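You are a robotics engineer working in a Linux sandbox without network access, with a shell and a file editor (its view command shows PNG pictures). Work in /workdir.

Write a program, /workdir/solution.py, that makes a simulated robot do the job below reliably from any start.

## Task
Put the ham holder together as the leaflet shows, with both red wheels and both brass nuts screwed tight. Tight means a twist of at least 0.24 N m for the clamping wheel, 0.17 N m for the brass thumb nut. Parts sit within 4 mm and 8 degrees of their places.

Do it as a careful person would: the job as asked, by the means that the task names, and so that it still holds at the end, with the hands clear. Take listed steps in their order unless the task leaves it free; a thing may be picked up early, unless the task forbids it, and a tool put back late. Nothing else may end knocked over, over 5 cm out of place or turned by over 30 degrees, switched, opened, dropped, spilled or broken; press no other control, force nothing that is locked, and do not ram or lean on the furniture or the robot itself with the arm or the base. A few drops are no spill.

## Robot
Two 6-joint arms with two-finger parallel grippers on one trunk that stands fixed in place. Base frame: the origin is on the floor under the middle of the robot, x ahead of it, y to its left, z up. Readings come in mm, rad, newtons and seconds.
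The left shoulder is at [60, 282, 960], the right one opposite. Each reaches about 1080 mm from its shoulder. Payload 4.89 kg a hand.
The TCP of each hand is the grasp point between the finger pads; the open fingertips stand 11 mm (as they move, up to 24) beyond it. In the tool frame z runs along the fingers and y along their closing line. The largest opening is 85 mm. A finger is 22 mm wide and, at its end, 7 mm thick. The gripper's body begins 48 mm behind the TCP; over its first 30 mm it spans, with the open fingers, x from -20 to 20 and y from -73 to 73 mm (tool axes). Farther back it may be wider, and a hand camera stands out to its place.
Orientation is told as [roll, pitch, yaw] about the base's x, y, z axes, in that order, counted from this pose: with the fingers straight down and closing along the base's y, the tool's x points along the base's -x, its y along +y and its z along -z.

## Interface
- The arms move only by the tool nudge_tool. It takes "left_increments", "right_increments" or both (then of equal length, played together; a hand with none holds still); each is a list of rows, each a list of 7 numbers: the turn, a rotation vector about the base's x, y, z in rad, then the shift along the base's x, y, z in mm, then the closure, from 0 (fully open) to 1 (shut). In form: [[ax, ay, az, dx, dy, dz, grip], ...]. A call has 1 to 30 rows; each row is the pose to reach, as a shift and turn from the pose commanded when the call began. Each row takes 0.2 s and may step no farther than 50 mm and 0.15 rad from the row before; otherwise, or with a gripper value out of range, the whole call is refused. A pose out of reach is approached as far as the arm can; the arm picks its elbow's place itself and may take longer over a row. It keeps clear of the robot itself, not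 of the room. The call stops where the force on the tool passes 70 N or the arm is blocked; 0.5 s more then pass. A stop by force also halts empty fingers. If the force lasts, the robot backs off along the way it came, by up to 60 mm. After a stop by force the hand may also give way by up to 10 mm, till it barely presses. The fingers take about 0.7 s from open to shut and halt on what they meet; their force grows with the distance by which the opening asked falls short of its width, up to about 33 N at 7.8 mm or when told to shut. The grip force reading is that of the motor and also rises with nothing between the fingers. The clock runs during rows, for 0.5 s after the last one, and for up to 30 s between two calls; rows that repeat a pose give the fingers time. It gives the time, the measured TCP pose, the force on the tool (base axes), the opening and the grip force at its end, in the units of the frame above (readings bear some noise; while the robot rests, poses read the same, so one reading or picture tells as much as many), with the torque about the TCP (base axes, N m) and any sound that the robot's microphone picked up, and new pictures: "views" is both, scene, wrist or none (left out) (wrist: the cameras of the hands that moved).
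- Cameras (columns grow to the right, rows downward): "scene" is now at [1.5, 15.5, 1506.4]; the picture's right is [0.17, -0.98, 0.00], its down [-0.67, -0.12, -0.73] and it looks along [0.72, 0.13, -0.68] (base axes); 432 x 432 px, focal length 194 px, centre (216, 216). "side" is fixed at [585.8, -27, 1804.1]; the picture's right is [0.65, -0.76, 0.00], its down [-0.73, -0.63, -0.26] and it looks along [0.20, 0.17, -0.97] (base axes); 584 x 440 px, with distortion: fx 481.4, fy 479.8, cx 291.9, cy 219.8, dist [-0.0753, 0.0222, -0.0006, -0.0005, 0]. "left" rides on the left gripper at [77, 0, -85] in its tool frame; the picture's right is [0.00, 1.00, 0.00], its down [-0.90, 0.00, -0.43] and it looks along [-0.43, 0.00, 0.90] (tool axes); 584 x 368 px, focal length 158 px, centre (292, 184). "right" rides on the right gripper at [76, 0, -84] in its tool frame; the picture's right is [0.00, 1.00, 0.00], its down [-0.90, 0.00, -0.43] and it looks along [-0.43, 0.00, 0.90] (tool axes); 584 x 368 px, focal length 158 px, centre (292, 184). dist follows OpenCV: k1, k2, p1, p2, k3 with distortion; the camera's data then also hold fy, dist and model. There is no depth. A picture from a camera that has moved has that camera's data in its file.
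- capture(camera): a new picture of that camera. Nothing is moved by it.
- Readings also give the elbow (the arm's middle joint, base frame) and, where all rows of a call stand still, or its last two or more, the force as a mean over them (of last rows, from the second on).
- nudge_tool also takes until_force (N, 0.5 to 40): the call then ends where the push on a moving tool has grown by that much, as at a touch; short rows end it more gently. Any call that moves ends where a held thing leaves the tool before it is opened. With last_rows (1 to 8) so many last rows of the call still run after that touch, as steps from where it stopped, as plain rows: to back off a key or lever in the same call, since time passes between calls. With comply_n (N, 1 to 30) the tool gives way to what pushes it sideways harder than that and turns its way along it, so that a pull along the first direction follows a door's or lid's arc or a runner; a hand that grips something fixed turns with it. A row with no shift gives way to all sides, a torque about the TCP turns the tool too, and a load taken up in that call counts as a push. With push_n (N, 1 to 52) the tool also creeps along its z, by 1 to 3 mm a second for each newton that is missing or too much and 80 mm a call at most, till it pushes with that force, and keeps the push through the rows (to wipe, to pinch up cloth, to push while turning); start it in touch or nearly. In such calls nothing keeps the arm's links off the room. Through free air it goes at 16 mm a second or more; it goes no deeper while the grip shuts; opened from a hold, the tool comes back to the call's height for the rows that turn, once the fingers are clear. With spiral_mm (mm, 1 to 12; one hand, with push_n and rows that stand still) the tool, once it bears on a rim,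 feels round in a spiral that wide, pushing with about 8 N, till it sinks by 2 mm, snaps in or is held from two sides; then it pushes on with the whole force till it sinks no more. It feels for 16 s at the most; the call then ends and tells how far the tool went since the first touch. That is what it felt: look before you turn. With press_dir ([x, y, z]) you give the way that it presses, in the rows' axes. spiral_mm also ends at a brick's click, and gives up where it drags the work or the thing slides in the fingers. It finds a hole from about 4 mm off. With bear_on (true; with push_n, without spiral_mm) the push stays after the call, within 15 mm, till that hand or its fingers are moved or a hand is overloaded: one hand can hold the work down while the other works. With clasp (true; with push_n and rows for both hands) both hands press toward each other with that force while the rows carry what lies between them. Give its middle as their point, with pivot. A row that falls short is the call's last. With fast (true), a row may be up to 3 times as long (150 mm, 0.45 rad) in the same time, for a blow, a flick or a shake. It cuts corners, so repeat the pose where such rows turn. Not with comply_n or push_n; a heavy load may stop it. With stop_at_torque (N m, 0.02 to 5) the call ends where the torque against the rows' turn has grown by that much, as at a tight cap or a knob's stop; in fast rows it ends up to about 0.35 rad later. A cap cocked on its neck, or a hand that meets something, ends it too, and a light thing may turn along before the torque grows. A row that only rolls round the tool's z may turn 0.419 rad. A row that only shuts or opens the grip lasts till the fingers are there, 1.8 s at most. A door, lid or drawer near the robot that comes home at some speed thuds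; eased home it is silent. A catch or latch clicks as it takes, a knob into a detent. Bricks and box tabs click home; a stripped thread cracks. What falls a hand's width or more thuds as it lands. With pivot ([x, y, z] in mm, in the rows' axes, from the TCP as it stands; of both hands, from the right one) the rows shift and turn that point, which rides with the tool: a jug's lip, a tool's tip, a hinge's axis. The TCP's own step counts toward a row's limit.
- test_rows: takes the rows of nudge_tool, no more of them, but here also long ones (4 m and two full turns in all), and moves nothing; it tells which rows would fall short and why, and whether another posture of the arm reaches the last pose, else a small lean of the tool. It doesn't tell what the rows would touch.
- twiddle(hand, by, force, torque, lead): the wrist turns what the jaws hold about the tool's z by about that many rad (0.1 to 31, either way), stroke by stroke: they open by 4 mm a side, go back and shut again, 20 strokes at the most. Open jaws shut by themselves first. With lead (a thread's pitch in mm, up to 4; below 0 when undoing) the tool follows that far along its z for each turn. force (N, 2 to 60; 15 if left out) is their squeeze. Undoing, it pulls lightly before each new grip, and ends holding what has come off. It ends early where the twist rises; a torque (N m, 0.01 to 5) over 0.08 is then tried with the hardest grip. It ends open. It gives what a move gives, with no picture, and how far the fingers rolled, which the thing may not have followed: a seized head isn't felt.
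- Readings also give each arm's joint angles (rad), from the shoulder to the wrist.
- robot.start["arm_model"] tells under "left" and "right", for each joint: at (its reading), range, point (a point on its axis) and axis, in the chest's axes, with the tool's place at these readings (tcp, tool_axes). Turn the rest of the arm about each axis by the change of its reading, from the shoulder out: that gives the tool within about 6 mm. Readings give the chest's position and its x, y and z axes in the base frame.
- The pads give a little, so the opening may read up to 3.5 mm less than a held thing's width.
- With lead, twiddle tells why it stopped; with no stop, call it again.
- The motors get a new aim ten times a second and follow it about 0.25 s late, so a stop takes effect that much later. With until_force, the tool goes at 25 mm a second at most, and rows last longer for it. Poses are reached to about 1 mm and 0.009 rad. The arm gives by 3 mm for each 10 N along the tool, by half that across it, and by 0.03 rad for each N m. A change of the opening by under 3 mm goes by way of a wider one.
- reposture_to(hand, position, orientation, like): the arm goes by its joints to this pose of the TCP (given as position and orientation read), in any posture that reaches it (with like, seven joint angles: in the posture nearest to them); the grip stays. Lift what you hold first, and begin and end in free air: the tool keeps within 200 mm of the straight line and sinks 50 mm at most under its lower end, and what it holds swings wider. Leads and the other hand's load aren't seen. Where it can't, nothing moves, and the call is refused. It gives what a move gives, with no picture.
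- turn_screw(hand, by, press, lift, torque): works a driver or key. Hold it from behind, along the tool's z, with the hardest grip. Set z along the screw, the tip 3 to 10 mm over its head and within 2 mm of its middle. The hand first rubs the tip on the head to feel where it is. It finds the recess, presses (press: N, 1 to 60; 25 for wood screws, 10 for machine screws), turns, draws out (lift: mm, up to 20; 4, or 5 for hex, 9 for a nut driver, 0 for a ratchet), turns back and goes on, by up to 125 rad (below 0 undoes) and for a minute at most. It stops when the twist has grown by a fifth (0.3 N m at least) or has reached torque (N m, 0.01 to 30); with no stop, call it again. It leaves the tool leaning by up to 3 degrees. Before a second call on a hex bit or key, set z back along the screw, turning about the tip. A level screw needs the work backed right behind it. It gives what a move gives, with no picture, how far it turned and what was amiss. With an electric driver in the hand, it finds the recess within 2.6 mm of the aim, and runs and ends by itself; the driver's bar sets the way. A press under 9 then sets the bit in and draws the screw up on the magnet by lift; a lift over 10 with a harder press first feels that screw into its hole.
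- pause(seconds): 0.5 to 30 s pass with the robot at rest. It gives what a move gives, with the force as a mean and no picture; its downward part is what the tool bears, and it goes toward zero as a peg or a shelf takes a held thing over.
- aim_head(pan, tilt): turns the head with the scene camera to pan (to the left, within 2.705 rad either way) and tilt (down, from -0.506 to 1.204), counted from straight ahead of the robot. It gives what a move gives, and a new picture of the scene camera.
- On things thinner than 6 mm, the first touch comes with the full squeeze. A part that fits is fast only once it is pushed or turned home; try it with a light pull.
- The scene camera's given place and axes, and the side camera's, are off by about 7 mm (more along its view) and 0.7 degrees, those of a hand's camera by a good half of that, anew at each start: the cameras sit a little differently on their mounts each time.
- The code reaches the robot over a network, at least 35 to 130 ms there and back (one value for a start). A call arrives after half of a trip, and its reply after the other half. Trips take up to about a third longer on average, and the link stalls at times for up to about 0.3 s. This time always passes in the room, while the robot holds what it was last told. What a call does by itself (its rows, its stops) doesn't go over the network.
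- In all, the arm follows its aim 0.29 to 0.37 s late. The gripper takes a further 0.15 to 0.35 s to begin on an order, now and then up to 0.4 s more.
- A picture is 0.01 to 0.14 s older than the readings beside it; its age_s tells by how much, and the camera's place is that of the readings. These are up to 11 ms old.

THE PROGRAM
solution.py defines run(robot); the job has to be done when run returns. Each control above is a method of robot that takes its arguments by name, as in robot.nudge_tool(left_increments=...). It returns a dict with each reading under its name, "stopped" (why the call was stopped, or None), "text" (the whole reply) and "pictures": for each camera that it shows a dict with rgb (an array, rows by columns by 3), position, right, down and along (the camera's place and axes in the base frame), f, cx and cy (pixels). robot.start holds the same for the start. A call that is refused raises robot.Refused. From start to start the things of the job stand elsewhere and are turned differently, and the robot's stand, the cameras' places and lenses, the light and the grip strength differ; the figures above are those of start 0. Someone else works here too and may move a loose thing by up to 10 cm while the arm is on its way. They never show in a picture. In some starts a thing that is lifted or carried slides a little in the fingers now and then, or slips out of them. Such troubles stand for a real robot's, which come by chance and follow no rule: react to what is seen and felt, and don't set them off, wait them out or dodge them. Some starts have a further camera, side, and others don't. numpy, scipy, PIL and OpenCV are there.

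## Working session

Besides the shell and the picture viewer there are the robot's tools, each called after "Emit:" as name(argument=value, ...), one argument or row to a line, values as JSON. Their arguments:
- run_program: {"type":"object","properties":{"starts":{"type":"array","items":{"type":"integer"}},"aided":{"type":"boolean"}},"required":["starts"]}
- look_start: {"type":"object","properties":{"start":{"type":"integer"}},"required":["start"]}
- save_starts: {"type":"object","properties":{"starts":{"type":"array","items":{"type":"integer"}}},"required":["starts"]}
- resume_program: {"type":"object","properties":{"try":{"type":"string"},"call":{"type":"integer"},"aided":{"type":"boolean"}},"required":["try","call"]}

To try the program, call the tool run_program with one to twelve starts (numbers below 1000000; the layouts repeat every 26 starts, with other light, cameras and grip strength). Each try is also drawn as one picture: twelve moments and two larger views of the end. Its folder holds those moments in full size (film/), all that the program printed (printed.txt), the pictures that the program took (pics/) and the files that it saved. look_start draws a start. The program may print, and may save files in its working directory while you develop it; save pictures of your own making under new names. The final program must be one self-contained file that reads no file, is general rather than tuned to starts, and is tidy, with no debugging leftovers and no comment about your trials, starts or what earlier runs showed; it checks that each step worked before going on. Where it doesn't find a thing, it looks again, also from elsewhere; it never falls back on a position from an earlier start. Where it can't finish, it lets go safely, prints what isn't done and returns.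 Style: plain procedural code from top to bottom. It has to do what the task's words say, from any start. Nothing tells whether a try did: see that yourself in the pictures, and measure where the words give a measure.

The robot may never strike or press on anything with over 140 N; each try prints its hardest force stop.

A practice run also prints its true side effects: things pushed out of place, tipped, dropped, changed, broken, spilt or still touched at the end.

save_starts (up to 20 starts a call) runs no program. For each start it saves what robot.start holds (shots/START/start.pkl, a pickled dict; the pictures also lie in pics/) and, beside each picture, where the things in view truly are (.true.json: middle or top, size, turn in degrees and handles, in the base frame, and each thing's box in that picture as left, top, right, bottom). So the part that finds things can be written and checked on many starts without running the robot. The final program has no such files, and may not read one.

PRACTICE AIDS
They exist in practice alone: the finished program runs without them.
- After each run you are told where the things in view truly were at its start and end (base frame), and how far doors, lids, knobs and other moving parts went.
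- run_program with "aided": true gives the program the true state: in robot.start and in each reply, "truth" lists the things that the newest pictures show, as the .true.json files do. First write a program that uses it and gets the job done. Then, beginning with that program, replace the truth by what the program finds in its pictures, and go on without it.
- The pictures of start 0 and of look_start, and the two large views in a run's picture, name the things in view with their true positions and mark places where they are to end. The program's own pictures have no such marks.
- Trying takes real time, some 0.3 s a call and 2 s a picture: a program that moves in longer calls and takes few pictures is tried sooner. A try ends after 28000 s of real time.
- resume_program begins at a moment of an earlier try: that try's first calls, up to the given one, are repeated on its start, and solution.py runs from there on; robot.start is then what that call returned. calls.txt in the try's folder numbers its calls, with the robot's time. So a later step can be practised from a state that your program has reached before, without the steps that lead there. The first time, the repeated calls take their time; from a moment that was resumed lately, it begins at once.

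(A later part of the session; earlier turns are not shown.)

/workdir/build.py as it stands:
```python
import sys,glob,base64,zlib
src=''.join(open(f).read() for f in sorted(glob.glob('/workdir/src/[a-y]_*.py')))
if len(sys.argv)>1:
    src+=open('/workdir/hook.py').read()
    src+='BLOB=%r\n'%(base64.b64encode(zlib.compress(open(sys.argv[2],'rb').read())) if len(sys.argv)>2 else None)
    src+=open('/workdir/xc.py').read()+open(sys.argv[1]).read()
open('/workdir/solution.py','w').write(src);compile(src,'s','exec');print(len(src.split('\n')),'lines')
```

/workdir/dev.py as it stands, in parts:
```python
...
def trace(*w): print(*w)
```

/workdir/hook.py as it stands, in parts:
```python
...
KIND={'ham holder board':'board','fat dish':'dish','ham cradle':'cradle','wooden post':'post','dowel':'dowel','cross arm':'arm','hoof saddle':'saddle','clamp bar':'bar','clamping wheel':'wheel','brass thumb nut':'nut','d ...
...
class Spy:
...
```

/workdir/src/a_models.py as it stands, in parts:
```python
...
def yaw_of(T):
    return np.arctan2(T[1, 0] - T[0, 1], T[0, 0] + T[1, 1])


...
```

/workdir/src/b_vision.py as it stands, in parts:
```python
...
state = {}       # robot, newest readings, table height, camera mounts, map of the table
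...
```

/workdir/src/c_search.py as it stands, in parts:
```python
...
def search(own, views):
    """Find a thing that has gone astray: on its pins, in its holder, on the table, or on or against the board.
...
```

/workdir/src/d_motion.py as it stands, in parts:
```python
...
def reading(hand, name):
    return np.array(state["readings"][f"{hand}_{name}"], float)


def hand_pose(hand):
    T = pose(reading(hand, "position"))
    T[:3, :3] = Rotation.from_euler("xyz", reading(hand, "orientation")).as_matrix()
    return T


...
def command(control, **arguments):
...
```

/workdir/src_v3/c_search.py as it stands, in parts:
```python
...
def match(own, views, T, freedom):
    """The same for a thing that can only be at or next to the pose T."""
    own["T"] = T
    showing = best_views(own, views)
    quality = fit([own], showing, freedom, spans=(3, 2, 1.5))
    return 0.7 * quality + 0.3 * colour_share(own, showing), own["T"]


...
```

```bash
cd /workdir; python3 - <<'E'
import re,glob,numpy as np
n=0;ends={}
for f in sorted(glob.glob('runs/0[3-6]*/trace.txt')):
    cur=None;seq={}
    for l in open(f):
        m=re.match(r'\[\d+ t=\d+ r=\d+\] (\S+( \d)?)$',l.strip())
        if m: cur=m.group(1)
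        m=re.search(r'  twist \[\s*(-?[\d.]+)',l)
        if m: seq.setdefault(cur,[]).append(float(m.group(1)))
        m=re.search(r'  stroke (\S+) True',l)
        if m and cur not in seq: ends.setdefault(cur,[]).append(float(m.group(1)))
    for k,s in seq.items():
        n+=1;s=np.array(s);low=s<0.12
        run=0;best=0;at=0
        for i,b in enumerate(low):
            run=run+1 if b else 0
            if run>best: best,at=run,i-run+1
        if best>13: print(f.split('/')[1],k,'free steps',best,'before',s[max(0,at-8):at],'after',s[at+best:at+best+6])
print(n)
for k,v in ends.items(): print(k,len(v),np.percentile(v,[0,5,25,50,75,95,100]).round(2))
E
grep -B12 -A3 "^\[138 " runs/061_start53/trace.txt | cut -c1-170; sed -n '/^13[6-9] /p;/^14[0-5] /p' runs/061_start53/calls.log | cut -c1-220
```

```text
030_start5 wheel 1 free steps 52 before [0.07 0.01 0.14 0.18 0.08 0.25 0.33] after [0.55]
030_start6 wheel 1 free steps 41 before [0.22 0.16 0.22 0.17 0.28 0.28 0.28] after [0.41 0.55]
032_start3 wheel 1 free steps 46 before [0.24 0.27 0.32] after [0.26 0.62]
032_start7 wheel 1 free steps 39 before [0.2  0.25 0.24 0.24 0.32 0.26 0.28] after [0.28 0.21 0.2  0.45]
035_start17 wheel 1 free steps 49 before [] after [0.12 0.44]
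035_start19 wheel 1 free steps 46 before [0.22 0.21 0.19 0.27] after [0.51]
035_start22 wheel 1 free steps 50 before [0.27] after [0.46 0.45]
035_start25 wheel 1 free steps 51 before [] after [0.54]
037_start29 wheel 1 free steps 50 before [0.27 0.29] after [0.48]
037_start30 wheel 1 free steps 39 before [] after [0.29 0.28 0.24 0.25 0.18 0.14]
037_start31 wheel 1 free steps 51 before [] after [0.44 0.58]
037_start36 wheel 1 free steps 52 before [] after [0.37 0.72]
038_start16 wheel 1 free steps 51 before [] after [0.18 0.35 0.31 0.26 0.19 0.1 ]
039_start12 wheel 1 free steps 48 before [0.35] after [0.48]
039_start18 wheel 1 free steps 48 before [] after [0.53]
044_start42 wheel 1 free steps 50 before [0.33] after [0.5]
044_start43 wheel 1 free steps 44 before [0.19 0.15 0.22 0.23 0.22 0.25] after [0.26 0.5 ]
061_start53 wheel 1 free steps 50 before [0.22 0.26 0.26 0.26 0.31] after [0.27 0.41]
238
wheel 1 77 [-1.26 -1.2  -0.9  -0.43 -0.01  0.3   0.34]
wheel 2 59 [-0.05 -0.    0.03  0.04  0.05  0.06  0.07]
nut 1 51 [-1.95 -0.4  -0.14 -0.11 -0.07 -0.04  0.  ]
nut 2 51 [-0.41 -0.33 -0.19 -0.16 -0.13 -0.1  -0.01]
[109 t=179 r=304]   hold 0.95 [0.07 0.26] free 0.95 0.25 [-0.03  0.27  0.22] -0.0 33.9 -0.05
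[109 t=179 r=304]   assembly 0.92 [-0.14 -0.03 -0.  ] -0.05
[111 t=184 r=313]   lower False 10.0 [ 0.49 -0.16] [ 0.11 -0.23 -0.06] [ 0.1 -0.6  0. ]
[113 t=186 r=319]   lower True 7.4 [0.06 0.27] [ 0.11 -0.11 -0.06] [-0.6  0.1  0.1]
[116 t=195 r=336]   stroke 32.0 False [-0.68  0.05 -0.47] [1.2 0.3 2.5] [ 0.03  0.06 -0.01] 33.4
[119 t=204 r=356]   stroke 26.31 False [0.22 0.05 0.79] [-0.6  1.  -0.1] [ 0.02 -0.02  0.02] 33.0
[122 t=213 r=376]   stroke 20.61 False [ 0.12 -0.35 -0.74] [-0.9  0.6 -0.5] [-0.14 -0.04  0.04] 33.6
[125 t=223 r=395]   stroke 14.91 False [-0.58  0.15 -0.37] [0.3 0.4 0.3] [0.05 0.03 0.  ] 34.2
[128 t=232 r=413]   stroke 9.22 False [-0.08 -0.15  0.19] [-1.6  0.5  2.4] [ 0.03 -0.05  0.02] 34.7
[131 t=241 r=433]   stroke 3.53 False [ 0.42 -0.15  0.26] [0.3 1.  0.2] [0.11 0.13 0.02] 34.5
[134 t=249 r=447]   stroke 0.99 False [ 0.32 -0.05 -0.27] [0.  0.8 2.4] [ 0.05 -0.03  0.05] 34.5
[137 t=256 r=463]   stroke 0.15 True [-0.18 -0.25  0.12] [ 0.5  1.1 -0.9] [-0.01  0.   -0.24] 33.2
[138 t=257 r=466]   twist [0.22] 0.41 2.0 33.2
[139 t=258 r=469]   twist [0.26] 0.4 1.97 33.2
[140 t=259 r=472]   twist [0.26] 0.4 1.94 33.2
[141 t=260 r=475]   twist [0.26] 0.39 1.91 33.2
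136 252.6 nudge l n=1 [ 0.    0.01  0.   -0.18 -0.25  0.12  0.44] {} -> [847.6 704.5 798.9] [  -0.11    0.   -167.36] F[ 0.7  0.2 -0.8] T[0.04 0.01 0.  ] gap 48.6 0.0 
137 255.8 nudge l n=29 [-0.    0.01 -2.8   0.    0.   -0.2   1.  ] {'stop_at_torque': 0.14} -> [847.8 705.1 799.3] [ -0.29  -0.17 144.33] F[ 0.5  1.1 -0.9] T[-0.01  0.   -0.24] gap 33.2 20.5 stopped in row 11 (left hand)
138 256.9 nudge l n=2 [ 0.    0.   -0.03  0.    0.   -0.    1.  ] {} -> [847.7 705.1 799.3] [ -0.4   -0.17 143.53] F[-0.4 -0.6  0.2] T[ 0.03 -0.05  0.22] gap 33.2 20.6 
139 258.0 nudge l n=2 [ 0.    0.   -0.03  0.    0.   -0.    1.  ] {} -> [847.7 705.1 799.3] [ -0.4   -0.11 141.81] F[ 0.  -0.7  0.6] T[-0.02 -0.03  0.26] gap 33.2 20.8 
140 259.1 nudge l n=2 [ 0.    0.   -0.03  0.    0.   -0.    1.  ] {} -> [847.7 705.1 799.3] [ -0.4   -0.11 140.09] F[1.2 0.  0.5] T[-0.02  0.03  0.26] gap 33.2 21.4 
141 260.2 nudge l n=2 [ 0.    0.   -0.03  0.    0.   -0.    1.  ] {} -> [847.6 705.1 799.3] [ -0.52  -0.11 138.6 ] F[ 0.  -0.3  0.1] T[ 0.01 -0.06  0.26] gap 33.2 21.5 
142 261.4 nudge l n=2 [ 0.    0.   -0.03  0.    0.   -0.    1.  ] {} -> [847.7 705.  799.3] [ -0.29  -0.23 136.59] F[0.7 0.5 0.4] T[-0.02  0.04  0.31] gap 33.2 20.5 
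143 262.4 nudge l n=2 [ 0.    0.   -0.03  0.    0.   -0.    1.  ] {} -> [847.7 705.  799.3] [ -0.29  -0.17 134.59] F[0.  0.3 0.4] T[-0.03  0.05  0.03] gap 33.2 21.0 
144 263.6 nudge l n=2 [ 0.    0.   -0.03  0.    0.   -0.    1.  ] {} -> [847.7 705.  799.3] [ -0.29  -0.23 132.87] F[ 0.7  0.  -0.4] T[ 0.03 -0.04  0.03] gap 33.2 21.0 
145 264.7 nudge l n=2 [ 0.    0.   -0.03  0.    0.   -0.    1.  ] {} -> [847.6 705.  799.3] [ -0.29  -0.23 130.98] F[-0.6 -0.3 -0.5] T[-0.01 -0.04  0.01] gap 33.2 20.9 
```

```bash
cd /workdir; cat > tw.py <<'E'
import re,glob,sys,numpy as np
R=[]
for f in sorted(glob.glob(sys.argv[2] if len(sys.argv)>2 else 'runs/0[3-9]*/trace.txt')):
    cur=None;s=[];stop=None;F=None
    for l in open(f):
        m=re.match(r'\[\d+ t=\d+ r=\d+\] (\S+( \d)?)$',l.strip())
        if m: cur=m.group(1)
        if cur!=sys.argv[1]: continue
        m=re.search(r'  twist \[\s*(-?[\d.]+)',l)
        if m: s.append(float(m.group(1)))
        m=re.search(r'  stroke (\S+) True',l)
        if m and stop is None: stop=float(m.group(1))
    if s and stop is not None: R.append((stop,f.split('/')[1],s))
for stop,n,s in sorted(R):
    print(f"{stop:5.2f} {n[:3]}s{n[9:]:3} n={len(s):2} end={stop-0.03*len(s):5.2f} ",''.join(str(min(9,int(max(0,x)*10+.5))) for x in s))
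E
python3 tw.py "wheel 1"
```

```text
-1.26 039s16  n=13 end=-1.65  1114443333145
-1.25 034s3   n= 2 end=-1.31  36
-1.24 037s32  n= 1 end=-1.27  5
-1.22 039s22  n= 4 end=-1.34  1036
-1.19 032s4   n= 1 end=-1.22  5
-1.19 044s44  n= 8 end=-1.43  01222234
-1.14 032s11  n=11 end=-1.47  11033333235
-1.12 032s10  n= 4 end=-1.24  1006
-1.05 040s13  n=48 end=-2.49  002323322450003322340013322250002222346010322146
-1.01 035s16  n= 5 end=-1.16  10036
-1.00 032s2   n= 4 end=-1.12  0006
-0.99 037s37  n= 2 end=-1.05  26
-0.99 044s39  n=10 end=-1.29  0033221245
-0.96 032s14  n= 4 end=-1.08  1005
-0.96 034s13  n=10 end=-1.26  0033322345
-0.95 035s18  n= 2 end=-1.01  38
-0.94 032s13  n= 1 end=-0.97  5
-0.93 044s47  n= 6 end=-1.11  001145
-0.90 030s2   n= 5 end=-1.05  00256
-0.90 059s14  n= 5 end=-1.05  00125
-0.89 035s24  n= 9 end=-1.16  000213445
-0.88 037s28  n= 6 end=-1.06  003446
-0.86 030s9   n=10 end=-1.16  0014443326
-0.86 037s33  n= 3 end=-0.95  105
-0.83 032s8   n= 4 end=-0.95  0016
-0.83 041s13  n=29 end=-1.70  45002250004500045013462601155
-0.80 034s7   n= 3 end=-0.89  104
-0.78 044s40  n=10 end=-1.08  0143423345
-0.76 039s13  n=14 end=-1.18  00154423332245
-0.71 035s12  n= 1 end=-0.74  4
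-0.67 044s50  n= 1 end=-0.70  5
-0.66 035s21  n= 3 end=-0.75  005
-0.59 039s14  n= 2 end=-0.65  37
-0.50 032s23  n= 9 end=-0.77  002222434
-0.49 043s38  n= 6 end=-0.67  002455
-0.47 039s21  n= 9 end=-0.74  001332146
-0.45 035s23  n=13 end=-0.84  3232221111345
-0.45 039s19  n= 9 end=-0.72  102332245
-0.43 044s45  n= 7 end=-0.64  0002356
-0.42 032s12  n= 4 end=-0.54  0127
-0.40 034s12  n= 6 end=-0.58  011145
-0.40 034s9   n= 6 end=-0.58  104425
-0.37 035s20  n=12 end=-0.73  001444433125
-0.35 037s27  n= 3 end=-0.44  444
-0.35 044s41  n= 9 end=-0.62  034333224
-0.34 037s35  n=11 end=-0.67  44433222134
-0.33 044s46  n= 3 end=-0.42  015
-0.32 039s15  n=11 end=-0.65  00033332135
-0.31 037s26  n= 2 end=-0.37  47
-0.26 040s23  n=35 end=-1.31  44400011345000133450011234501002345
-0.25 030s1   n= 1 end=-0.28  7
-0.22 044s48  n= 1 end=-0.25  7
-0.14 032s9   n= 2 end=-0.20  49
-0.13 041s15  n=16 end=-0.61  2614700615375106
-0.11 039s23  n= 2 end=-0.17  35
-0.08 040s15  n=29 end=-0.95  11045010456001245000146000136
-0.07 035s15  n= 1 end=-0.10  6
-0.01 044s49  n= 3 end=-0.10  046
 0.03 037s34  n= 7 end=-0.18  0013345
 0.12 030s5   n=60 end=-1.68  101213311000101010001000010000110101000000000001000100000016
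 0.12 038s16  n=59 end=-1.65  10101000000011101000000110000100101000100000000000024332134
 0.15 039s12  n=50 end=-1.35  41000100101000011000100100010000000000000100000005
 0.15 061s53  n=57 end=-1.56  233330001101101001000110000001000000100001001100000010034
 0.18 044s42  n=52 end=-1.38  3000101100000100010010001010100110010111001010010005
 0.19 037s36  n=54 end=-1.43  011010101010110010001000010000000001000000101000010047
 0.20 035s22  n=53 end=-1.39  31010000100000010100000000010000010100010000101100055
 0.23 037s29  n=53 end=-1.36  33000000000000110000011001000011100110011001010010105
 0.25 035s17  n=51 end=-1.28  000001000010000100000101000010101001000100011101014
 0.26 032s3   n=51 end=-1.27  233110010100010010001110000101011101100110010100036
 0.28 035s19  n=51 end=-1.25  222301001100000010000000110010111101110001010110005
 0.28 037s31  n=53 end=-1.31  10000000001000100000001001010000100000110110100010046
 0.29 037s30  n=49 end=-1.18  0000001001010100000000000100000000010013323211345
 0.30 032s7   n=50 end=-1.20  23223330000000000000000000100111000000000110003225
 0.31 030s6   n=50 end=-1.19  22223330010000100010110000000010100101000101001046
 0.31 035s25  n=52 end=-1.25  0100000110000101000101100011011000110100010000010105
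 0.32 044s43  n=52 end=-1.24  2222230000100011000000100001000111000000001110001135
 0.34 039s18  n=49 end=-1.13  0010001000000100000001010001001001110001001000015
```

```bash
cd /workdir; python3 tw.py "wheel 2" | awk 'NR%3==0'; echo; python3 tw.py "nut 1" | cut -c1-110 | awk 'NR<5||NR%5==0'
```

```text
-0.01 039s23  n=23 end=-0.70  22222322121133333444554
 0.02 030s5   n=14 end=-0.40  12222233334445
 0.02 035s12  n=15 end=-0.43  112222334344445
 0.02 044s43  n=16 end=-0.46  1221222333444525
 0.03 034s13  n=15 end=-0.42  122222233445455
 0.03 035s16  n=14 end=-0.39  12222333443456
 0.03 037s30  n=19 end=-0.54  2122221223333443455
 0.03 039s21  n=13 end=-0.36  1222223333345
 0.04 032s8   n=14 end=-0.38  22222223344555
 0.04 037s28  n=18 end=-0.50  122113233344544445
 0.04 039s19  n=26 end=-0.74  12222233333321342453453666
 0.05 030s1   n=18 end=-0.49  222322223333444555
 0.05 032s2   n=18 end=-0.49  122223233224334455
 0.05 037s27  n=14 end=-0.37  22222233345455
 0.05 037s35  n=25 end=-0.70  2222323333443333221133545
 0.06 034s7   n=23 end=-0.63  22222233344445544423245
 0.06 037s36  n=15 end=-0.39  212212133334555
 0.06 044s40  n=13 end=-0.33  2112223334445
 0.07 035s19  n=16 end=-0.41  1122223333335455

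-1.95 037s34  n=35 end=-3.00  12121222233333433223222211110122334
-0.63 037s36  n=26 end=-1.41  21222222333333322210123434
-0.50 035s23  n=251 end=-8.03  1212223232222221111110112223222211211101011122222222111100001122222221121111000
-0.30 061s53  n=333 end=-10.29  212222232222212111110001122222121111100001112222211111110001122222211111010101
-0.28 035s12  n=34 end=-1.30  1122222233333433332322222111112334
-0.18 034s7   n=35 end=-1.23  21222222233334433321222222210122334
-0.13 035s19  n=45 end=-1.48  222222321221111001223333333332221211111112334
-0.12 037s30  n=62 end=-1.98  12222221221111112223333332222111111101123333222222211100111233
-0.11 037s37  n=31 end=-1.04  1222222333333322222111111122333
-0.09 032s11  n=45 end=-1.44  122222333332222211112232343333332222211102223
-0.08 035s22  n=21 end=-0.71  122223222111233343444
-0.07 039s16  n=24 end=-0.79  222222222222110112333344
-0.06 037s33  n=18 end=-0.60  122122122223334434
-0.02 044s39  n=15 end=-0.47  112222223333434
```

```bash
cd /workdir; for f in $(grep -l "regrip\|  fine" runs/*/printed.txt); do echo == $f; cut -c1-420 $f | head -30; done; cat x8.py | head -40; ls runs | head -60 | tr '\n' ' '
```

```text
== runs/028_start0/printed.txt
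stop True 0.8024846885764285 [-54.0]
[238 t=373 r=11]   twist [0.06] -0.32 34.4
[239 t=374 r=12]   twist [0.02] -0.35 34.4
[240 t=375 r=13]   twist [0.02] -0.38 34.4
[241 t=376 r=14]   twist [0.04] -0.41 33.8
[242 t=377 r=16]   twist [0.01] -0.43 33.8
[243 t=378 r=17]   twist [0.01] -0.47 33.8
[244 t=379 r=19]   twist [0.] -0.5 33.8
[245 t=380 r=20]   twist [0.] -0.53 33.8
[246 t=382 r=22]   twist [0.06] -0.56 33.8
[247 t=383 r=24]   twist [-0.01] -0.59 33.8
[248 t=384 r=26]   twist [0.06] -0.62 33.8
[249 t=385 r=27]   twist [0.04] -0.64 33.8
[250 t=386 r=28]   twist [0.02] -0.68 33.8
[251 t=387 r=29]   twist [0.] -0.71 33.8
[252 t=388 r=31]   twist [0.29] -0.73 33.8
[253 t=389 r=32]   twist [0.26] -0.76 33.8
[254 t=390 r=33]   twist [0.23] -0.79 33.8
[255 t=392 r=34]   twist [0.15] -0.82 33.8
[256 t=393 r=35]   twist [0.12] -0.86 33.6
[257 t=394 r=36]   twist [0.31] -0.88 33.6
[260 t=397 r=39]   twist [0.39 0.37 0.3 ] -0.91 33.0
[263 t=400 r=42]   twist [0.43 0.47 0.43] -0.93 33.0
home True [-78.0]
released [-77.0]
later [-77.0]
regrip -33.5 tz [0.01 0.01] gap 33.2 [-77.0]
undo -32.0 tz [-0.02 -0.04] gap 33.2 [-76.0]
undo -30.4 tz [ 0.01 -0.04] gap 33.2 [-74.0]
undo -29.1 tz [-0.01  0.  ] gap 33.2 [-73.0]
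== runs/029_start0/printed.txt
{'name': 'clamping wheel', 'centre': [861.0, 585.0, 781.0], 'size': [34.0, 34.0, 20.0], 'yaw': -69.0, 'tilt': 0, 'foot_top_z': [771.0, 791.0]}
[235 t=367 r=4]   twist [0.02] -0.3 33.6
[236 t=368 r=5]   twist [0.15] -0.33 33.6
[237 t=369 r=6]   twist [0.3] -0.35 33.6
[240 t=372 r=9]   twist [0.37 0.36 0.35] -0.38 33.1
home True -0.8 [-78.0]
released [-77.0]
regrip -1.32 33.2 [-77.0]
  fine 1 -1.3:0.01 -1.3:-0.2 -1.2:-0.21 -0.3:-0.02 -0.2:-0.02 0.2:-0.01 0.2:-0.05 0.6:0.02 0.6:-0.02 1.1:-0.01 1.1:0.0 1.5:-0.04 [-75.0]
[260 t=389 r=26]   twist [0.] -0.37 33.2
[261 t=390 r=28]   twist [0.14] -0.39 33.2
[264 t=393 r=31]   twist [0.53 0.45 0.52] -0.41 33.2
[267 t=396 r=34]   twist [0.68 0.52 0.53] -0.44 33.2
home True -4.18 [-78.0]
released [-77.0]
regrip -5.1 33.7 [-77.0]
  fine 1 -5.0:0.08 -4.9:0.05 -4.7:-0.18 -4.6:-0.1 -4.5:-0.24 -4.0:-0.28 -4.0:-0.31 -3.9:-0.29 -3.5:-0.34 -3.4:-0.37 -2.4:-0.04 -2.4:-0.01 [-76.0]
     >> twiddle {'hand': 'left', 'by': 3.0, 'force': 15, 'torque': 0.36, 'lead': 1.25} | the twist at the wrist rose to the torque asked for
gers rolled: 0.593|strokes: 2|stopped: the twist at the wrist rose to the torque asked for 28.59
released [-74.0]
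regrip 32.31 33.1 [-74.0]
  fine 1 32.7:0.01 32.7:-0.02 33.1:0.03 33.1:-0.05 33.6:-0.05 33.6:0.02 34.1:-0.01 34.5:-0.03 34.5:-0.03 34.9:-0.01 34.9:-0.06 35.4:-0.01 [-71.0]
     >> twiddle {'hand': 'left', 'by': 3.0, 'force': 15, 'torque': 0.36, 'lead': 1.25} | the twist at the wrist rose to the torque asked for
gers rolled: 0.681|strokes: 2|stopped: the twist at the wrist rose to the torque asked for 57.98
released [-75.0]
regrip 61.36 33.3 [-75.0]
  fine 1 61.9:-0.05 61.9:-0.04 62.3:-0.06 62.4:0.02 62.8:0.01 62.8:0.01 63.3:-0.01 63.3:-0.07 63.7:-0.04 64.2:-0.02 64.2:-0.03 64.7:-0.04 [-71.0]
def probe(own,job,free,limit):
    for k in range(40):
        command("nudge_tool",left_increments=[[0,0,0,0,0,-1.0,1.0]]*3)
        f=np.r_[reading("left","ft_force"),reading("left","torque")]-free
        report("  probe",(own["T"]-place_of(job))[:3,3],f)
        if f[2]>limit or height_of(own,job)<-1.5: break
    check_hold(own,look("left"))
_sd=slide_down
def slide_down(own,job,free):
    if own["kind"] in("dowel","arm"):
        if height_of(own,job)>20: move("left",raised(hand_pose("left"),18-height_of(own,job)),step=3,until_force=5)
        return probe(own,job,free,25)
    return _sd(own,job,free)
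_cmd=command
def command(control,**a):
    if "spiral_mm" in a and load_of("left")["kind"]=="dowel": return
    r=_cmd(control,**a)
    return r
def run(robot):
    try:
        DEV['strip']=1
        restore(robot,BLOB)
        for k,job in enumerate(STEPS):
            if not things[job['name']]['fitted']:
                do_step(job);checkpoint(str(k+1))
    finally: dump()
002_start1 004_start0 005_start0 006_start0 007_start0 008_start0 009_start0 010_start0 011_start1 011_start11 011_start12 011_start15 011_start2 011_start20 011_start21 011_start23 011_start4 011_start7 011_start8 011_start9 012_start2 012_start7 013_start0 014_start0 015_start0 016_start0 017_start0 018_start0 019_start0 020_start0 021_start0 022_start0 023_start0 024_start0 025_start0 026_start0 027_start0 028_start0 029_start0 030_start1 030_start2 030_start3 030_start4 030_start5 030_start6 030_start7 030_start9 031_start9 032_start10 032_start11 032_start12 032_start13 032_start14 032_start2 032_start23 032_start3 032_start4 032_start7 032_start8 032_start9 
```

```bash
cd /workdir; python3 - <<'E'
import re,glob,numpy as np
R={}
for f in sorted(glob.glob('runs/0[3-9]*/trace.txt')):
    cur=None;h=None
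    for l in open(f):
        m=re.match(r'\[\d+ t=\d+ r=\d+\] (\S+( \d)?)$',l.strip())
        if m: cur=m.group(1);h=None
        m=re.search(r'  lower (\w+) (\S+)',l)
        if m: h=float(m.group(2))
        if ('  stroke' in l or '  placed' in l) and h is not None: R.setdefault(cur,[]).append(h);h=None
for k,v in R.items(): print(k,len(v),np.percentile(v,[10,50,90]).round(2))
E
awk '/\] wheel 1$/,/CHECKPOINT 3/' runs/044_start40/trace.txt | grep -v "slid\|assembly" | cut -c1-130; sed -n '/^14[0-9] /p;/^15[0-5] /p' runs/044_start40/calls.log | cut -c1-200
```

```text
dish 66 [-2.74 -1.52  0.51]
cradle 61 [-0.2  0.1  0.3]
wheel 1 60 [7.5 7.7 8. ]
post 53 [-0.11  0.1   0.4 ]
dowel 50 [-0.3 -0.1  0.1]
arm 48 [-0.14  0.2   0.69]
wheel 2 48 [7.2  7.4  7.64]
saddle 44 [-0.25  0.02  0.33]
bar 44 [-0.57 -0.02  0.32]
nut 1 42 [5.8 6.  6.2]
nut 2 43 [5.8  5.9  6.18]
[76 t=130 r=151] wheel 1
[98 t=172 r=248]   seen 0.9 [ 0.01 -0.01  0.  ] 0.94
[102 t=178 r=252]   gap 33.7 42.6 [-0.6 -0.7  0.4]
[103 t=178 r=253]   in fingers 0.97 [-0.6   0.22  0.  ] -0.0
[106 t=183 r=260]   hold 0.92 [ 0.25 -0.23] free 0.95 0.43 [-0.   -0.21  0.35] -0.0 33.7 0.71
[111 t=190 r=269]   lower False 10.3 [ 0.59 -0.16] [ 0.08 -0.14 -0.14] [-1.  -0.9 -0.6]
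[113 t=193 r=273]   lower True 7.5 [0.13 0.32] [ 0.08 -0.14 -0.14] [-0.3  0.2 -0.5]
[116 t=201 r=283]   stroke 32.0 False [-1.04  0.6  -0.74] [-4.1 -4.7  0.7] [-0.01 -0.02  0.03] 34.1
[119 t=210 r=297]   stroke 26.29 False [-0.14 -0.8  -0.07] [-0.8 -0.1 -0.6] [ 0.   -0.03  0.04] 33.8
[122 t=220 r=307]   stroke 20.6 False [-1.14  0.2  -0.1 ] [-0.8 -2.2  0.2] [0.02 0.   0.03] 34.1
[125 t=229 r=318]   stroke 14.9 False [ 0.76 -0.4   0.26] [-1.   4.5  0.2] [-0.02 -0.02  0.02] 33.3
[128 t=238 r=329]   stroke 9.21 False [ 0.56  0.7  -0.27] [-3.1 -1.3 -0.4] [ 0.04 -0.01  0.  ] 33.4
[131 t=248 r=339]   stroke 3.51 False [-0.94 -0.6   0.7 ] [2.2 3.1 0.8] [ 0.08 -0.17  0.01] 33.5
[134 t=256 r=350]   stroke 1.0 False [1.26 0.3  0.46] [-5.7 -1.7  0.6] [-0.25 -0.08  0.01] 33.8
[137 t=265 r=362]   stroke -0.78 True [-1.34  1.   -1.04] [ 0.2 -0.3 -0.3] [0.1  0.06 0.  ] 34.4
[138 t=266 r=364]   twist [-0.01] 0.41 1.06 34.4
[139 t=267 r=366]   twist [0.08] 0.41 1.02 34.4
[142 t=270 r=370]   twist [0.41 0.4  0.31] 0.41 1.0 34.4
[143 t=272 r=371]   twist [0.34] 0.4 0.98 34.2
[145 t=275 r=375]   twist [0.36 0.23] 0.4 0.94 34.2
[146 t=277 r=378]   twist [0.23] 0.39 0.91 34.2
[147 t=278 r=379]   twist [0.26] 0.39 0.88 33.6
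[148 t=279 r=381]   twist [0.34] 0.38 0.85 33.6
[151 t=282 r=386]   twist [0.41 0.3  0.31] 0.38 0.82 33.3
[154 t=285 r=390]   twist [0.5  0.43 0.52] 0.38 0.8 33.3
[158 t=290 r=394]   placed 0.92 [0.31 0.   0.  ] -0.0 0.93
[158 t=290 r=394] CHECKPOINT 3 158
140 268.4 nudge l n=2 [ 0.    0.   -0.03  0.    0.   -0.    1.  ] {} -> [790.4 708.8 797.5] [-0.11 -0.29 89.09] F[3.8 1.1 0. ] T[ 0.04 -0.03  0.41] gap 34.4 42.7 
141 269.5 pause l n=1 [0 0 0 0 0 0 0] {'seconds': 0.5} -> [790.4 708.8 797.5] [-0.11 -0.29 88.92] F[4.  1.4 0.2] T[ 0.02 -0.02  0.4 ] gap 34.4 42.5 
142 270.5 pause l n=1 [0 0 0 0 0 0 0] {'seconds': 0.5} -> [790.4 708.8 797.5] [-0.11 -0.29 88.81] F[3.  0.8 0. ] T[ 0.   -0.01  0.31] gap 34.4 42.7 
143 271.6 nudge l n=2 [ 0.    0.   -0.03  0.    0.   -0.    1.  ] {} -> [790.4 708.8 797.3] [-0.11 -0.29 87.2 ] F[ 0.  -0.1 -0.5] T[0.   0.   0.34] gap 34.2 42.9 
144 273.6 nudge l n=2 [ 0.    0.   -0.03  0.    0.   -0.    1.  ] {} -> [790.5 708.8 797.1] [ 0.   -0.29 85.31] F[ 0.1 -0.1  0.3] T[-0.01 -0.03  0.36] gap 34.2 42.9 
145 274.6 pause l n=1 [0 0 0 0 0 0 0] {'seconds': 0.5} -> [790.5 708.8 797.1] [ 0.   -0.29 85.08] F[-0.2 -0.2 -0.4] T[-0.02 -0.01  0.23] gap 34.2 42.7 
146 276.6 nudge l n=2 [ 0.    0.   -0.03  0.    0.   -0.    1.  ] {} -> [790.7 708.7 796.9] [ 0.   -0.17 83.42] F[-0.6 -0.4 -2.7] T[ 0.02 -0.04  0.23] gap 34.2 42.3 
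147 277.6 nudge l n=2 [ 0.    0.   -0.03  0.    0.   -0.    1.  ] {} -> [790.8 708.8 796.8] [ 0.   -0.17 81.82] F[-0.2  0.1 -2.5] T[-0.03  0.01  0.26] gap 33.6 43.2 
148 278.7 nudge l n=2 [ 0.    0.   -0.03  0.    0.   -0.    1.  ] {} -> [790.3 708.9 796.8] [ 0.   -0.29 80.27] F[ 2.3  1.  -2.6] T[0.02 0.04 0.34] gap 33.6 42.7 
149 279.8 nudge l n=2 [ 0.    0.   -0.03  0.    0.   -0.    1.  ] {} -> [790.5 708.6 796.8] [ 0.11 -0.29 78.5 ] F[-0.1  2.7 -3.9] T[0.04 0.   0.41] gap 33.3 43.0 
150 280.9 pause l n=1 [0 0 0 0 0 0 0] {'seconds': 0.5} -> [790.5 708.6 796.8] [ 0.11 -0.29 78.38] F[ 0.1  2.9 -2.4] T[0.05 0.02 0.3 ] gap 33.3 43.1 
151 281.9 pause l n=1 [0 0 0 0 0 0 0] {'seconds': 0.5} -> [790.5 708.6 796.8] [ 0.11 -0.29 78.32] F[-0.2  3.3 -2.1] T[0.02 0.05 0.31] gap 33.3 43.4 
152 283.0 nudge l n=2 [-0.    0.   -0.03  0.    0.   -0.    1.  ] {} -> [790.3 708.6 796.8] [ 0.    0.   77.18] F[ 2.5  1.6 -2.9] T[0.08 0.06 0.5 ] gap 33.3 43.1 
153 284.1 pause l n=1 [0 0 0 0 0 0 0] {'seconds': 0.5} -> [790.3 708.6 796.8] [ 0.    0.   77.06] F[ 2.4  2.1 -2.3] T[0.09 0.05 0.43] gap 33.3 43.3 
154 285.1 pause l n=1 [0 0 0 0 0 0 0] {'seconds': 0.5} -> [790.2 708.5 796.8] [ 0.    0.   77.06] F[ 3.2  0.3 -2.7] T[0.07 0.07 0.52] gap 33.3 42.4 
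155 287.5 nudge l n=2 [0.   0.   0.   0.   0.   0.   0.44] {} -> [790.  708.6 797.9] [ 0.    0.11 76.09] F[0.2 0.8 0.1] T[ 0.    0.03 -0.01] gap 47.8 0.1 
```

```bash
cd /workdir; cat > x20.py <<'E'
def bare(robot):
    state.update(robot=Spy(robot),readings=dict(robot.start),grip={'left':1.0,'right':0.0},knocks=0,table=740.)
    if 'left_position' not in robot.start: state['readings'].update(robot.pause(seconds=0.5))
def truth():
    tr=state['robot'].r.capture(camera='left')['truth']
    return {KIND[t['name']]:(t['yaw'],t['tilt'],t['centre']) for t in tr if t['name'] in('ham holder board','fat dish','ham cradle') or t['name']=='clamping wheel' and t['centre'][2]>770}
def steps(n,by):
    out=[]
    for k in range(n):
        r=command("nudge_tool",left_increments=[[0,0,by,0,0,0,1.0]])
        out.append(f"{r['left_torque'][2]:.2f}"+('!'+str(r['sound']) if r.get('sound') else ''))
    print(f"{np.degrees(yaw_of(hand_pose('left'))):.1f}",*out,reading('left','ft_force'),truth().get('wheel'),flush=True)
def run(robot):
    bare(robot);print(truth())
    for k in range(7): steps(12,-0.04)
    print(truth())
E
python3 build.py x20.py
```

```text
2063 lines
```

Emit:
resume_program(
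  try="044_start40",
  call=154,
  aided=true,
)

```text
start 40: the program ran to its end; ended at 362 s after 93 calls; force stops 0; side effects: ham knob1 is still touched; picture: runs/062_start40/film.png
truly, at the start (base frame, mm): ham holder board middle [934.0, 231.0, 824.0], turned -83.0 degrees; fat dish middle [950.0, 574.0, 748.0], turned -102.0 degrees; ham cradle middle [745.0, 518.0, 763.0], turned -60.0 degrees; wooden post middle [933.0, -62.0, 795.0], turned -102.0 degrees; dowel middle [664.0, 323.0, 760.0], turned -110.0 degrees; cross arm middle [794.0, -144.0, 772.0], turned -103.0 degrees; hoof saddle middle [768.0, -41.0, 753.0], turned -91.0 degrees; clamp bar middle [713.0, 103.0, 750.0], turned 21.0 degrees; clamping wheel middle [786.0, 309.0, 750.0], turned -69.0 degrees; brass thumb nut middle [652.0, 248.0, 748.0], turned -65.0 degrees; clamping wheel middle [758.0, 383.0, 750.0], turned -104.0 degrees; brass thumb nut middle [796.0, 191.0, 748.0], turned -108.0 degrees; dowel holder middle [664.0, 323.0, 750.0], turned -110.0 degrees
truly, at the end (base frame, mm): ham holder board middle [830.0, 600.0, 824.0], turned -70.0 degrees; fat dish middle [789.0, 707.0, 772.0], turned -82.0 degrees; ham cradle middle [790.0, 708.0, 790.0], turned -69.0 degrees; wooden post middle [933.0, -62.0, 795.0], turned -102.0 degrees; dowel middle [664.0, 323.0, 760.0], turned -110.0 degrees; cross arm middle [794.0, -144.0, 772.0], turned -103.0 degrees; hoof saddle middle [768.0, -41.0, 753.0], turned -91.0 degrees; clamp bar middle [713.0, 103.0, 750.0], turned 21.0 degrees; clamping wheel middle [786.0, 309.0, 750.0], turned -69.0 degrees; brass thumb nut middle [652.0, 248.0, 748.0], turned -65.0 degrees; clamping wheel middle [790.0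, 708.0, 781.0], turned -153.0 degrees; brass thumb nut middle [796.0, 191.0, 748.0], turned -108.0 degrees; dowel holder middle [664.0, 323.0, 750.0], turned -110.0 degrees
{'board': (-70.0, 0, [830.0, 600.0, 824.0]), 'dish': (-82.0, 0, [789.0, 707.0, 772.0]), 'cradle': (-69.0, 0, [790.0, 708.0, 790.0]), 'wheel': (-153.0, 0, [790.0, 708.0, 781.0])}
43.9 0.79 0.90 0.64 0.61 0.53 0.51 0.41 0.37 0.30 0.23 0.27 0.37 [0.3 0.  0.3] (-153.0, 0, [790.0, 708.0, 781.0])
16.0 0.61 0.77 0.85 0.67 0.61 0.57 0.47 0.44 0.34 0.29 0.23 0.23 [ 3.7 -2.3 -0.4] (-153.0, 0, [790.0, 708.0, 781.0])
-11.4 0.35 0.56 0.69 0.87 0.69 0.61 0.58 0.46 0.45 0.37 0.29 0.28 [-0.1 -2.9  0.2] (-153.0, 0, [790.0, 708.0, 781.0])
-38.8 0.28 0.35 0.52 0.74 0.94 0.70 0.63 0.56 0.50 0.42 0.38 0.29 [-0.1 -0.3 -0.7] (-153.0, 0, [790.0, 708.0, 781.0])
-66.3 0.26 0.14 0.30 0.47 0.71 0.84 0.68 0.63 0.61 0.49 0.47 0.39 [-0.3  0.  -0.9] (-153.0, 0, [790.0, 708.0, 781.0])
-93.4 0.32 0.26 0.15 0.34 0.49 0.70 0.87 0.68 0.63 0.60 0.50 0.41 [ 0.7 -0.9 -0.3] (-153.0, 0, [790.0, 708.0, 781.0])
-120.7 0.38 0.31 0.31 0.20 0.30 0.46 0.69 0.86 0.70 0.66 0.55 0.52 [ 3.1 -1.5  0. ] (-153.0, 0, [790.0, 708.0, 781.0])
{'board': (-70.0, 0, [830.0, 600.0, 824.0]), 'dish': (-82.0, 0, [789.0, 707.0, 772.0]), 'cradle': (-69.0, 0, [790.0, 708.0, 790.0]), 'wheel': (-153.0, 0, [790.0, 708.0, 781.0])}
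```

```bash
cd /workdir; ls v pics | head -80; ls runs/062_start40 runs/062_start40/pics | head -30; cat show.py; cat start0/pics/000_scene.json | head -30; ls shots | head -30
```

```text
pics:

v:
a.png
b.png
c.png
cal1.pkl
cal11.pkl
cal12.pkl
cal15.pkl
cal2.pkl
cal20.pkl
cal21.pkl
cal23.pkl
cal4.pkl
cal7.pkl
cal8.pkl
cal9.pkl
col.pkl
leaf.png
m14.png
m19.png
m2.png
m21.png
m26.png
m30.png
m37.png
m4.png
m42.png
m5.png
m9.png
map0.png
map1.png
map10.png
map11.png
map12.png
map13.png
map14.png
map15.png
map16.png
map17.png
map18.png
map19.png
map2.png
map20.png
map21.png
map22.png
map23.png
map24.png
map25.png
map3.png
map4.png
map5.png
map6.png
map7.png
map8.png
map9.png
o1.txt
o2.txt
st1.pkl
st11.pkl
st12.pkl
st15.pkl
st2.pkl
st20.pkl
st21.pkl
st23.pkl
st4.pkl
st7.pkl
st8.pkl
st9.pkl
runs/062_start40:
calls.log
calls.txt
film
film.png
pics
printed.txt
solution.py
trace.txt

runs/062_start40/pics:
187_left.json
187_left.png
200_left.json
200_left.png
214_left.json
214_left.png
228_left.json
228_left.png
242_left.json
242_left.png
255_left.json
255_left.png
269_left.json
269_left.png
282_left.json
282_left.png
283_left.json
283_left.png
"""show.py run idx... : overlay of the state *after* fit (things at next capture not known) """
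exec(open('dev.py').read())
def load_views(run):
    D,m=pickle.load(open(glob.glob('/workdir/runs/%03d_%s/views.pkl'%(int(run.split('s')[0]),'start'+run.split('s')[1] if 's' in run else '*'))[0],'rb'));state['mount']=m
    return D
def view_of(d,setup=True):
    if setup:
        things.clear();things.update(pickle.loads(d['things']));state['correction'],state['table']=pickle.loads(d['cal'])
    p=dict(d['pic'],rgb=cv2.imdecode(np.frombuffer(d['png'],np.uint8),-1))
    return make_view(d['cam'],p,d['gap'])
if __name__=='__main__':
    D=load_views(sys.argv[1]);ns=[int(a) for a in sys.argv[2:] if a.isdigit()];print([d['n'] for d in D])
    full='full' in sys.argv;ims=[]
    for d in D:
        if d['n'] in ns:
            v=view_of(d);k=2 if full else 3
            im=overlay(v,k) if 'raw' not in sys.argv else cv2.resize(v['rgb'].astype(np.uint8)[...,::-1],None,fx=k,fy=k,interpolation=cv2.INTER_CUBIC)
            im=np.ascontiguousarray(im if full else im[100*k:310*k,192*k:392*k]);cv2.putText(im,str(d['n']),(5,25),0,.9,(255,255,255),2);ims.append(im)
    c=(2 if len(ims)>2 else 1) if full else 3
    while len(ims)%c and len(ims)>c: ims.append(ims[0]*0)
    im=np.vstack([np.hstack(ims[i:i+c]) for i in range(0,len(ims),c)])
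    if im.shape[1]>1900: im=cv2.resize(im,None,fx=.75,fy=.75,interpolation=cv2.INTER_AREA)
    cv2.imwrite('v/a.png',im)
{"position": [1.5, 15.5, 1506.4], "right": [0.1749, -0.9846, 0.0], "down": [-0.6709, -0.1192, -0.7319], "along": [0.7206, 0.128, -0.6814], "f": 193.8, "cx": 216.0, "cy": 216.0, "age_s": 0.028}0
1
10
11
12
13
14
15
16
17
18
19
2
20
21
22
23
24
25
3
4
5
6
7
8
9
```

View /workdir/v/leaf.png

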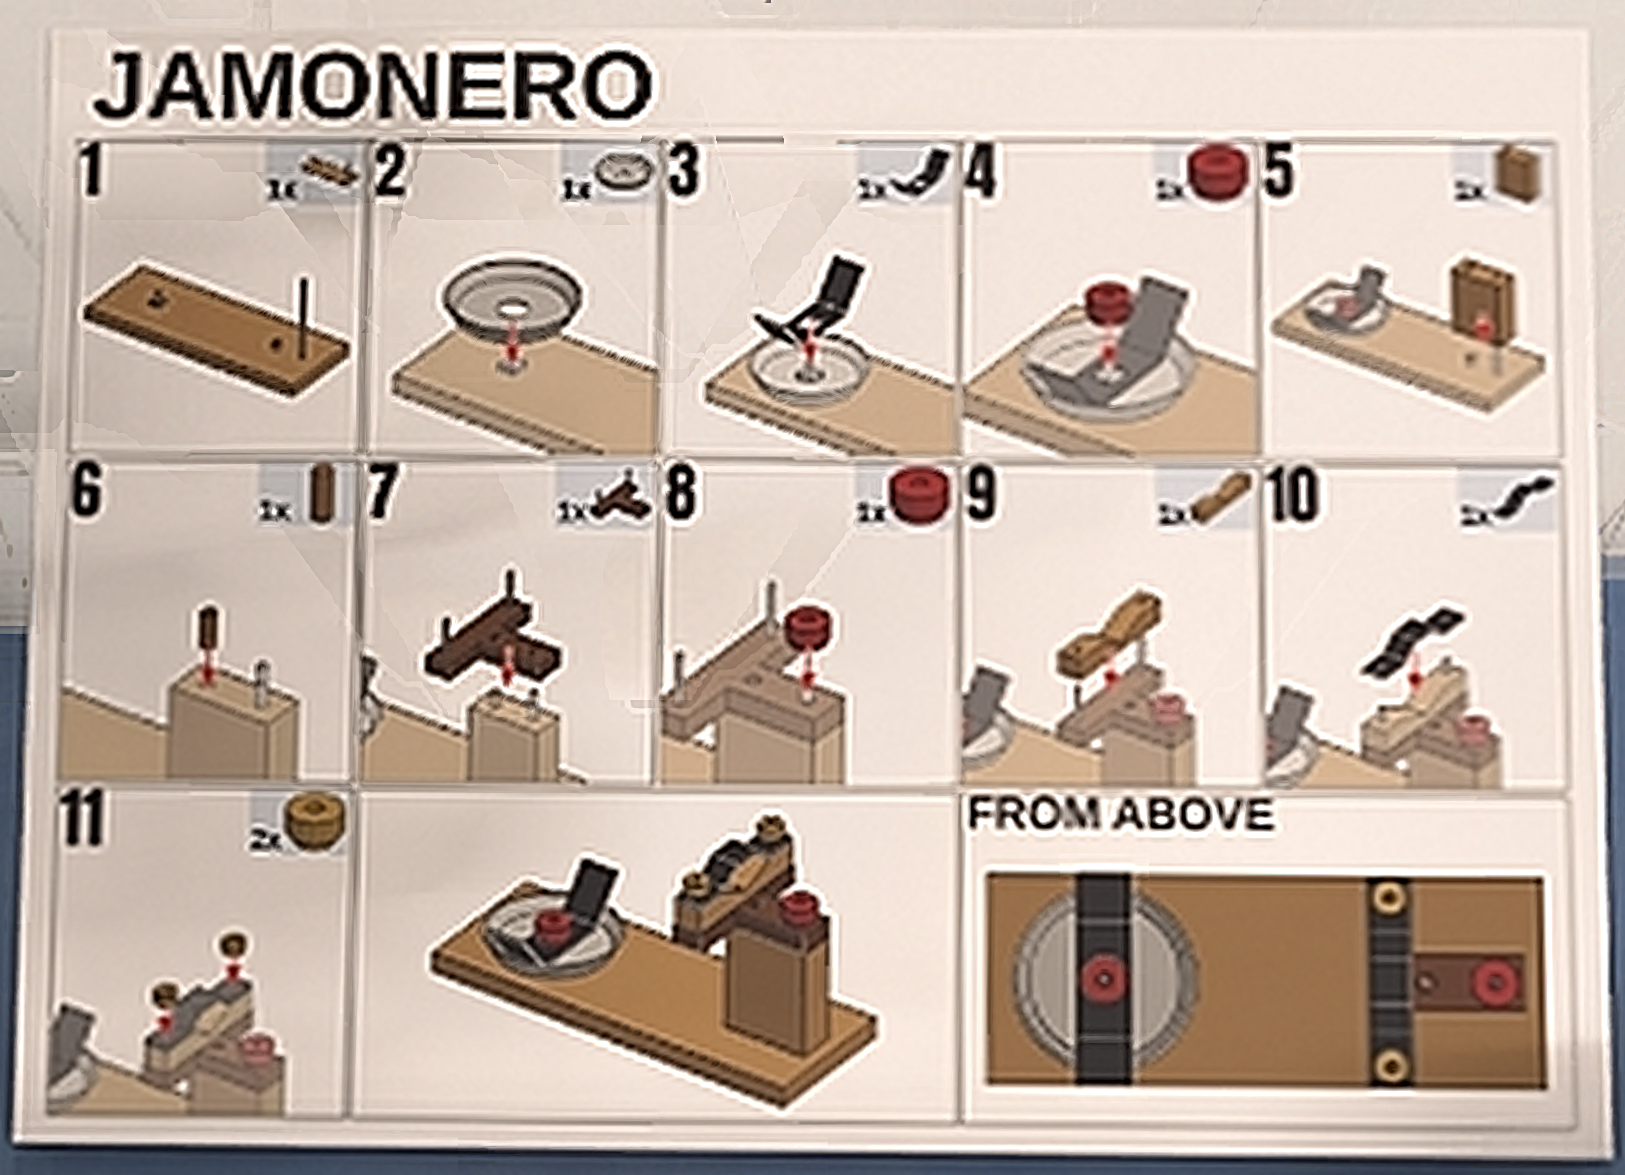

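```bash
cd /workdir; ls shots/0 shots/0/pics; cat shots/0/pics/*side.true.json | head -c 3500; sed -n '/^def fit_part/,/^def free_the/p' solution.py | head -5
```

```text
shots/0:
pics
start.pkl

shots/0/pics:
000_left.json
000_left.png
000_left.true.json
000_right.json
000_right.png
000_right.true.json
000_scene.json
000_scene.png
000_scene.true.json
000_side.json
000_side.png
000_side.true.json
{"time_s": 0.0, "things": [{"name": "ham holder board", "centre": [881.0, 204.0, 824.0], "size": [400.0, 150.0, 169.0], "yaw": -94.0, "tilt": 0, "foot_top_z": [740.0, 909.0], "box": [217, 104, 384, 263]}, {"name": "fat dish", "centre": [890.0, 521.0, 748.0], "size": [132.0, 132.0, 17.0], "yaw": -98.0, "tilt": 0, "foot_top_z": [740.0, 757.0], "box": [175, 73, 230, 122]}, {"name": "ham cradle", "centre": [718.0, 510.0, 763.0], "size": [40.0, 152.0, 46.0], "yaw": -73.0, "tilt": 0, "foot_top_z": [740.0, 786.0], "box": [129, 115, 175, 176]}, {"name": "wooden post", "centre": [943.0, -137.0, 795.0], "size": [90.0, 40.0, 110.0], "yaw": -91.0, "tilt": 0, "foot_top_z": [740.0, 850.0], "box": [411, 226, 470, 276]}, {"name": "dowel", "centre": [751.0, 284.0, 760.0], "size": [12.0, 12.0, 32.0], "yaw": -101.0, "tilt": 0, "foot_top_z": [744.0, 776.0], "box": [232, 195, 239, 201]}, {"name": "cross arm", "centre": [776.0, -176.0, 772.0], "size": [111.0, 150.0, 64.0], "yaw": -56.0, "tilt": 0, "foot_top_z": [740.0, 804.0], "box": [373, 287, 428, 360]}, {"name": "hoof saddle", "centre": [766.0, -50.0, 753.0], "size": [28.0, 150.0, 26.0], "yaw": -87.0, "tilt": 0, "foot_top_z": [740.0, 766.0], "box": [327, 259, 379, 322]}, {"name": "clamp bar", "centre": [709.0, 61.0, 750.0], "size": [28.0, 150.0, 21.0], "yaw": 34.0, "tilt": 0, "foot_top_z": [740.0, 761.0], "box": [263, 268, 332, 288]}, {"name": "clamping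 wheel", "centre": [685.0, 340.0, 750.0], "size": [34.0, 34.0, 20.0], "yaw": -66.0, "tilt": 0, "foot_top_z": [740.0, 760.0], "box": [190, 197, 206, 214]}, {"name": "brass thumb nut", "centre": [660.0, 232.0, 748.0], "size": [25.0, 25.0, 16.0], "yaw": -105.0, "tilt": 0, "foot_top_z": [740.0, 756.0], "box": [219, 238, 231, 250]}, {"name": "clamping wheel", "centre": [746.0, 342.0, 750.0], "size": [34.0, 34.0, 20.0], "yaw": -97.0, "tilt": 0, "foot_top_z": [740.0, 760.0], "box": [208, 178, 224, 194]}, {"name": "brass thumb nut", "centre": [703.0, 170.0, 748.0], "size": [25.0, 25.0, 16.0], "yaw": -91.0, "tilt": 0, "foot_top_z": [740.0, 756.0], "box": [253, 242, 265, 253]}, {"name": "dowel holder", "centre": [751.0, 284.0, 750.0], "size": [40.0, 40.0, 20.0], "yaw": -101.0, "tilt": 0, "foot_top_z": [740.0, 760.0], "box": [224, 187, 249, 213]}]}def fit_part(job):
    """Fetch a part, or take it again if it is on its pins, put it in its place and see that it is there."""
    own = things[job["name"]]
    if "job" in own and in_line(own, job):
        park("right")
```

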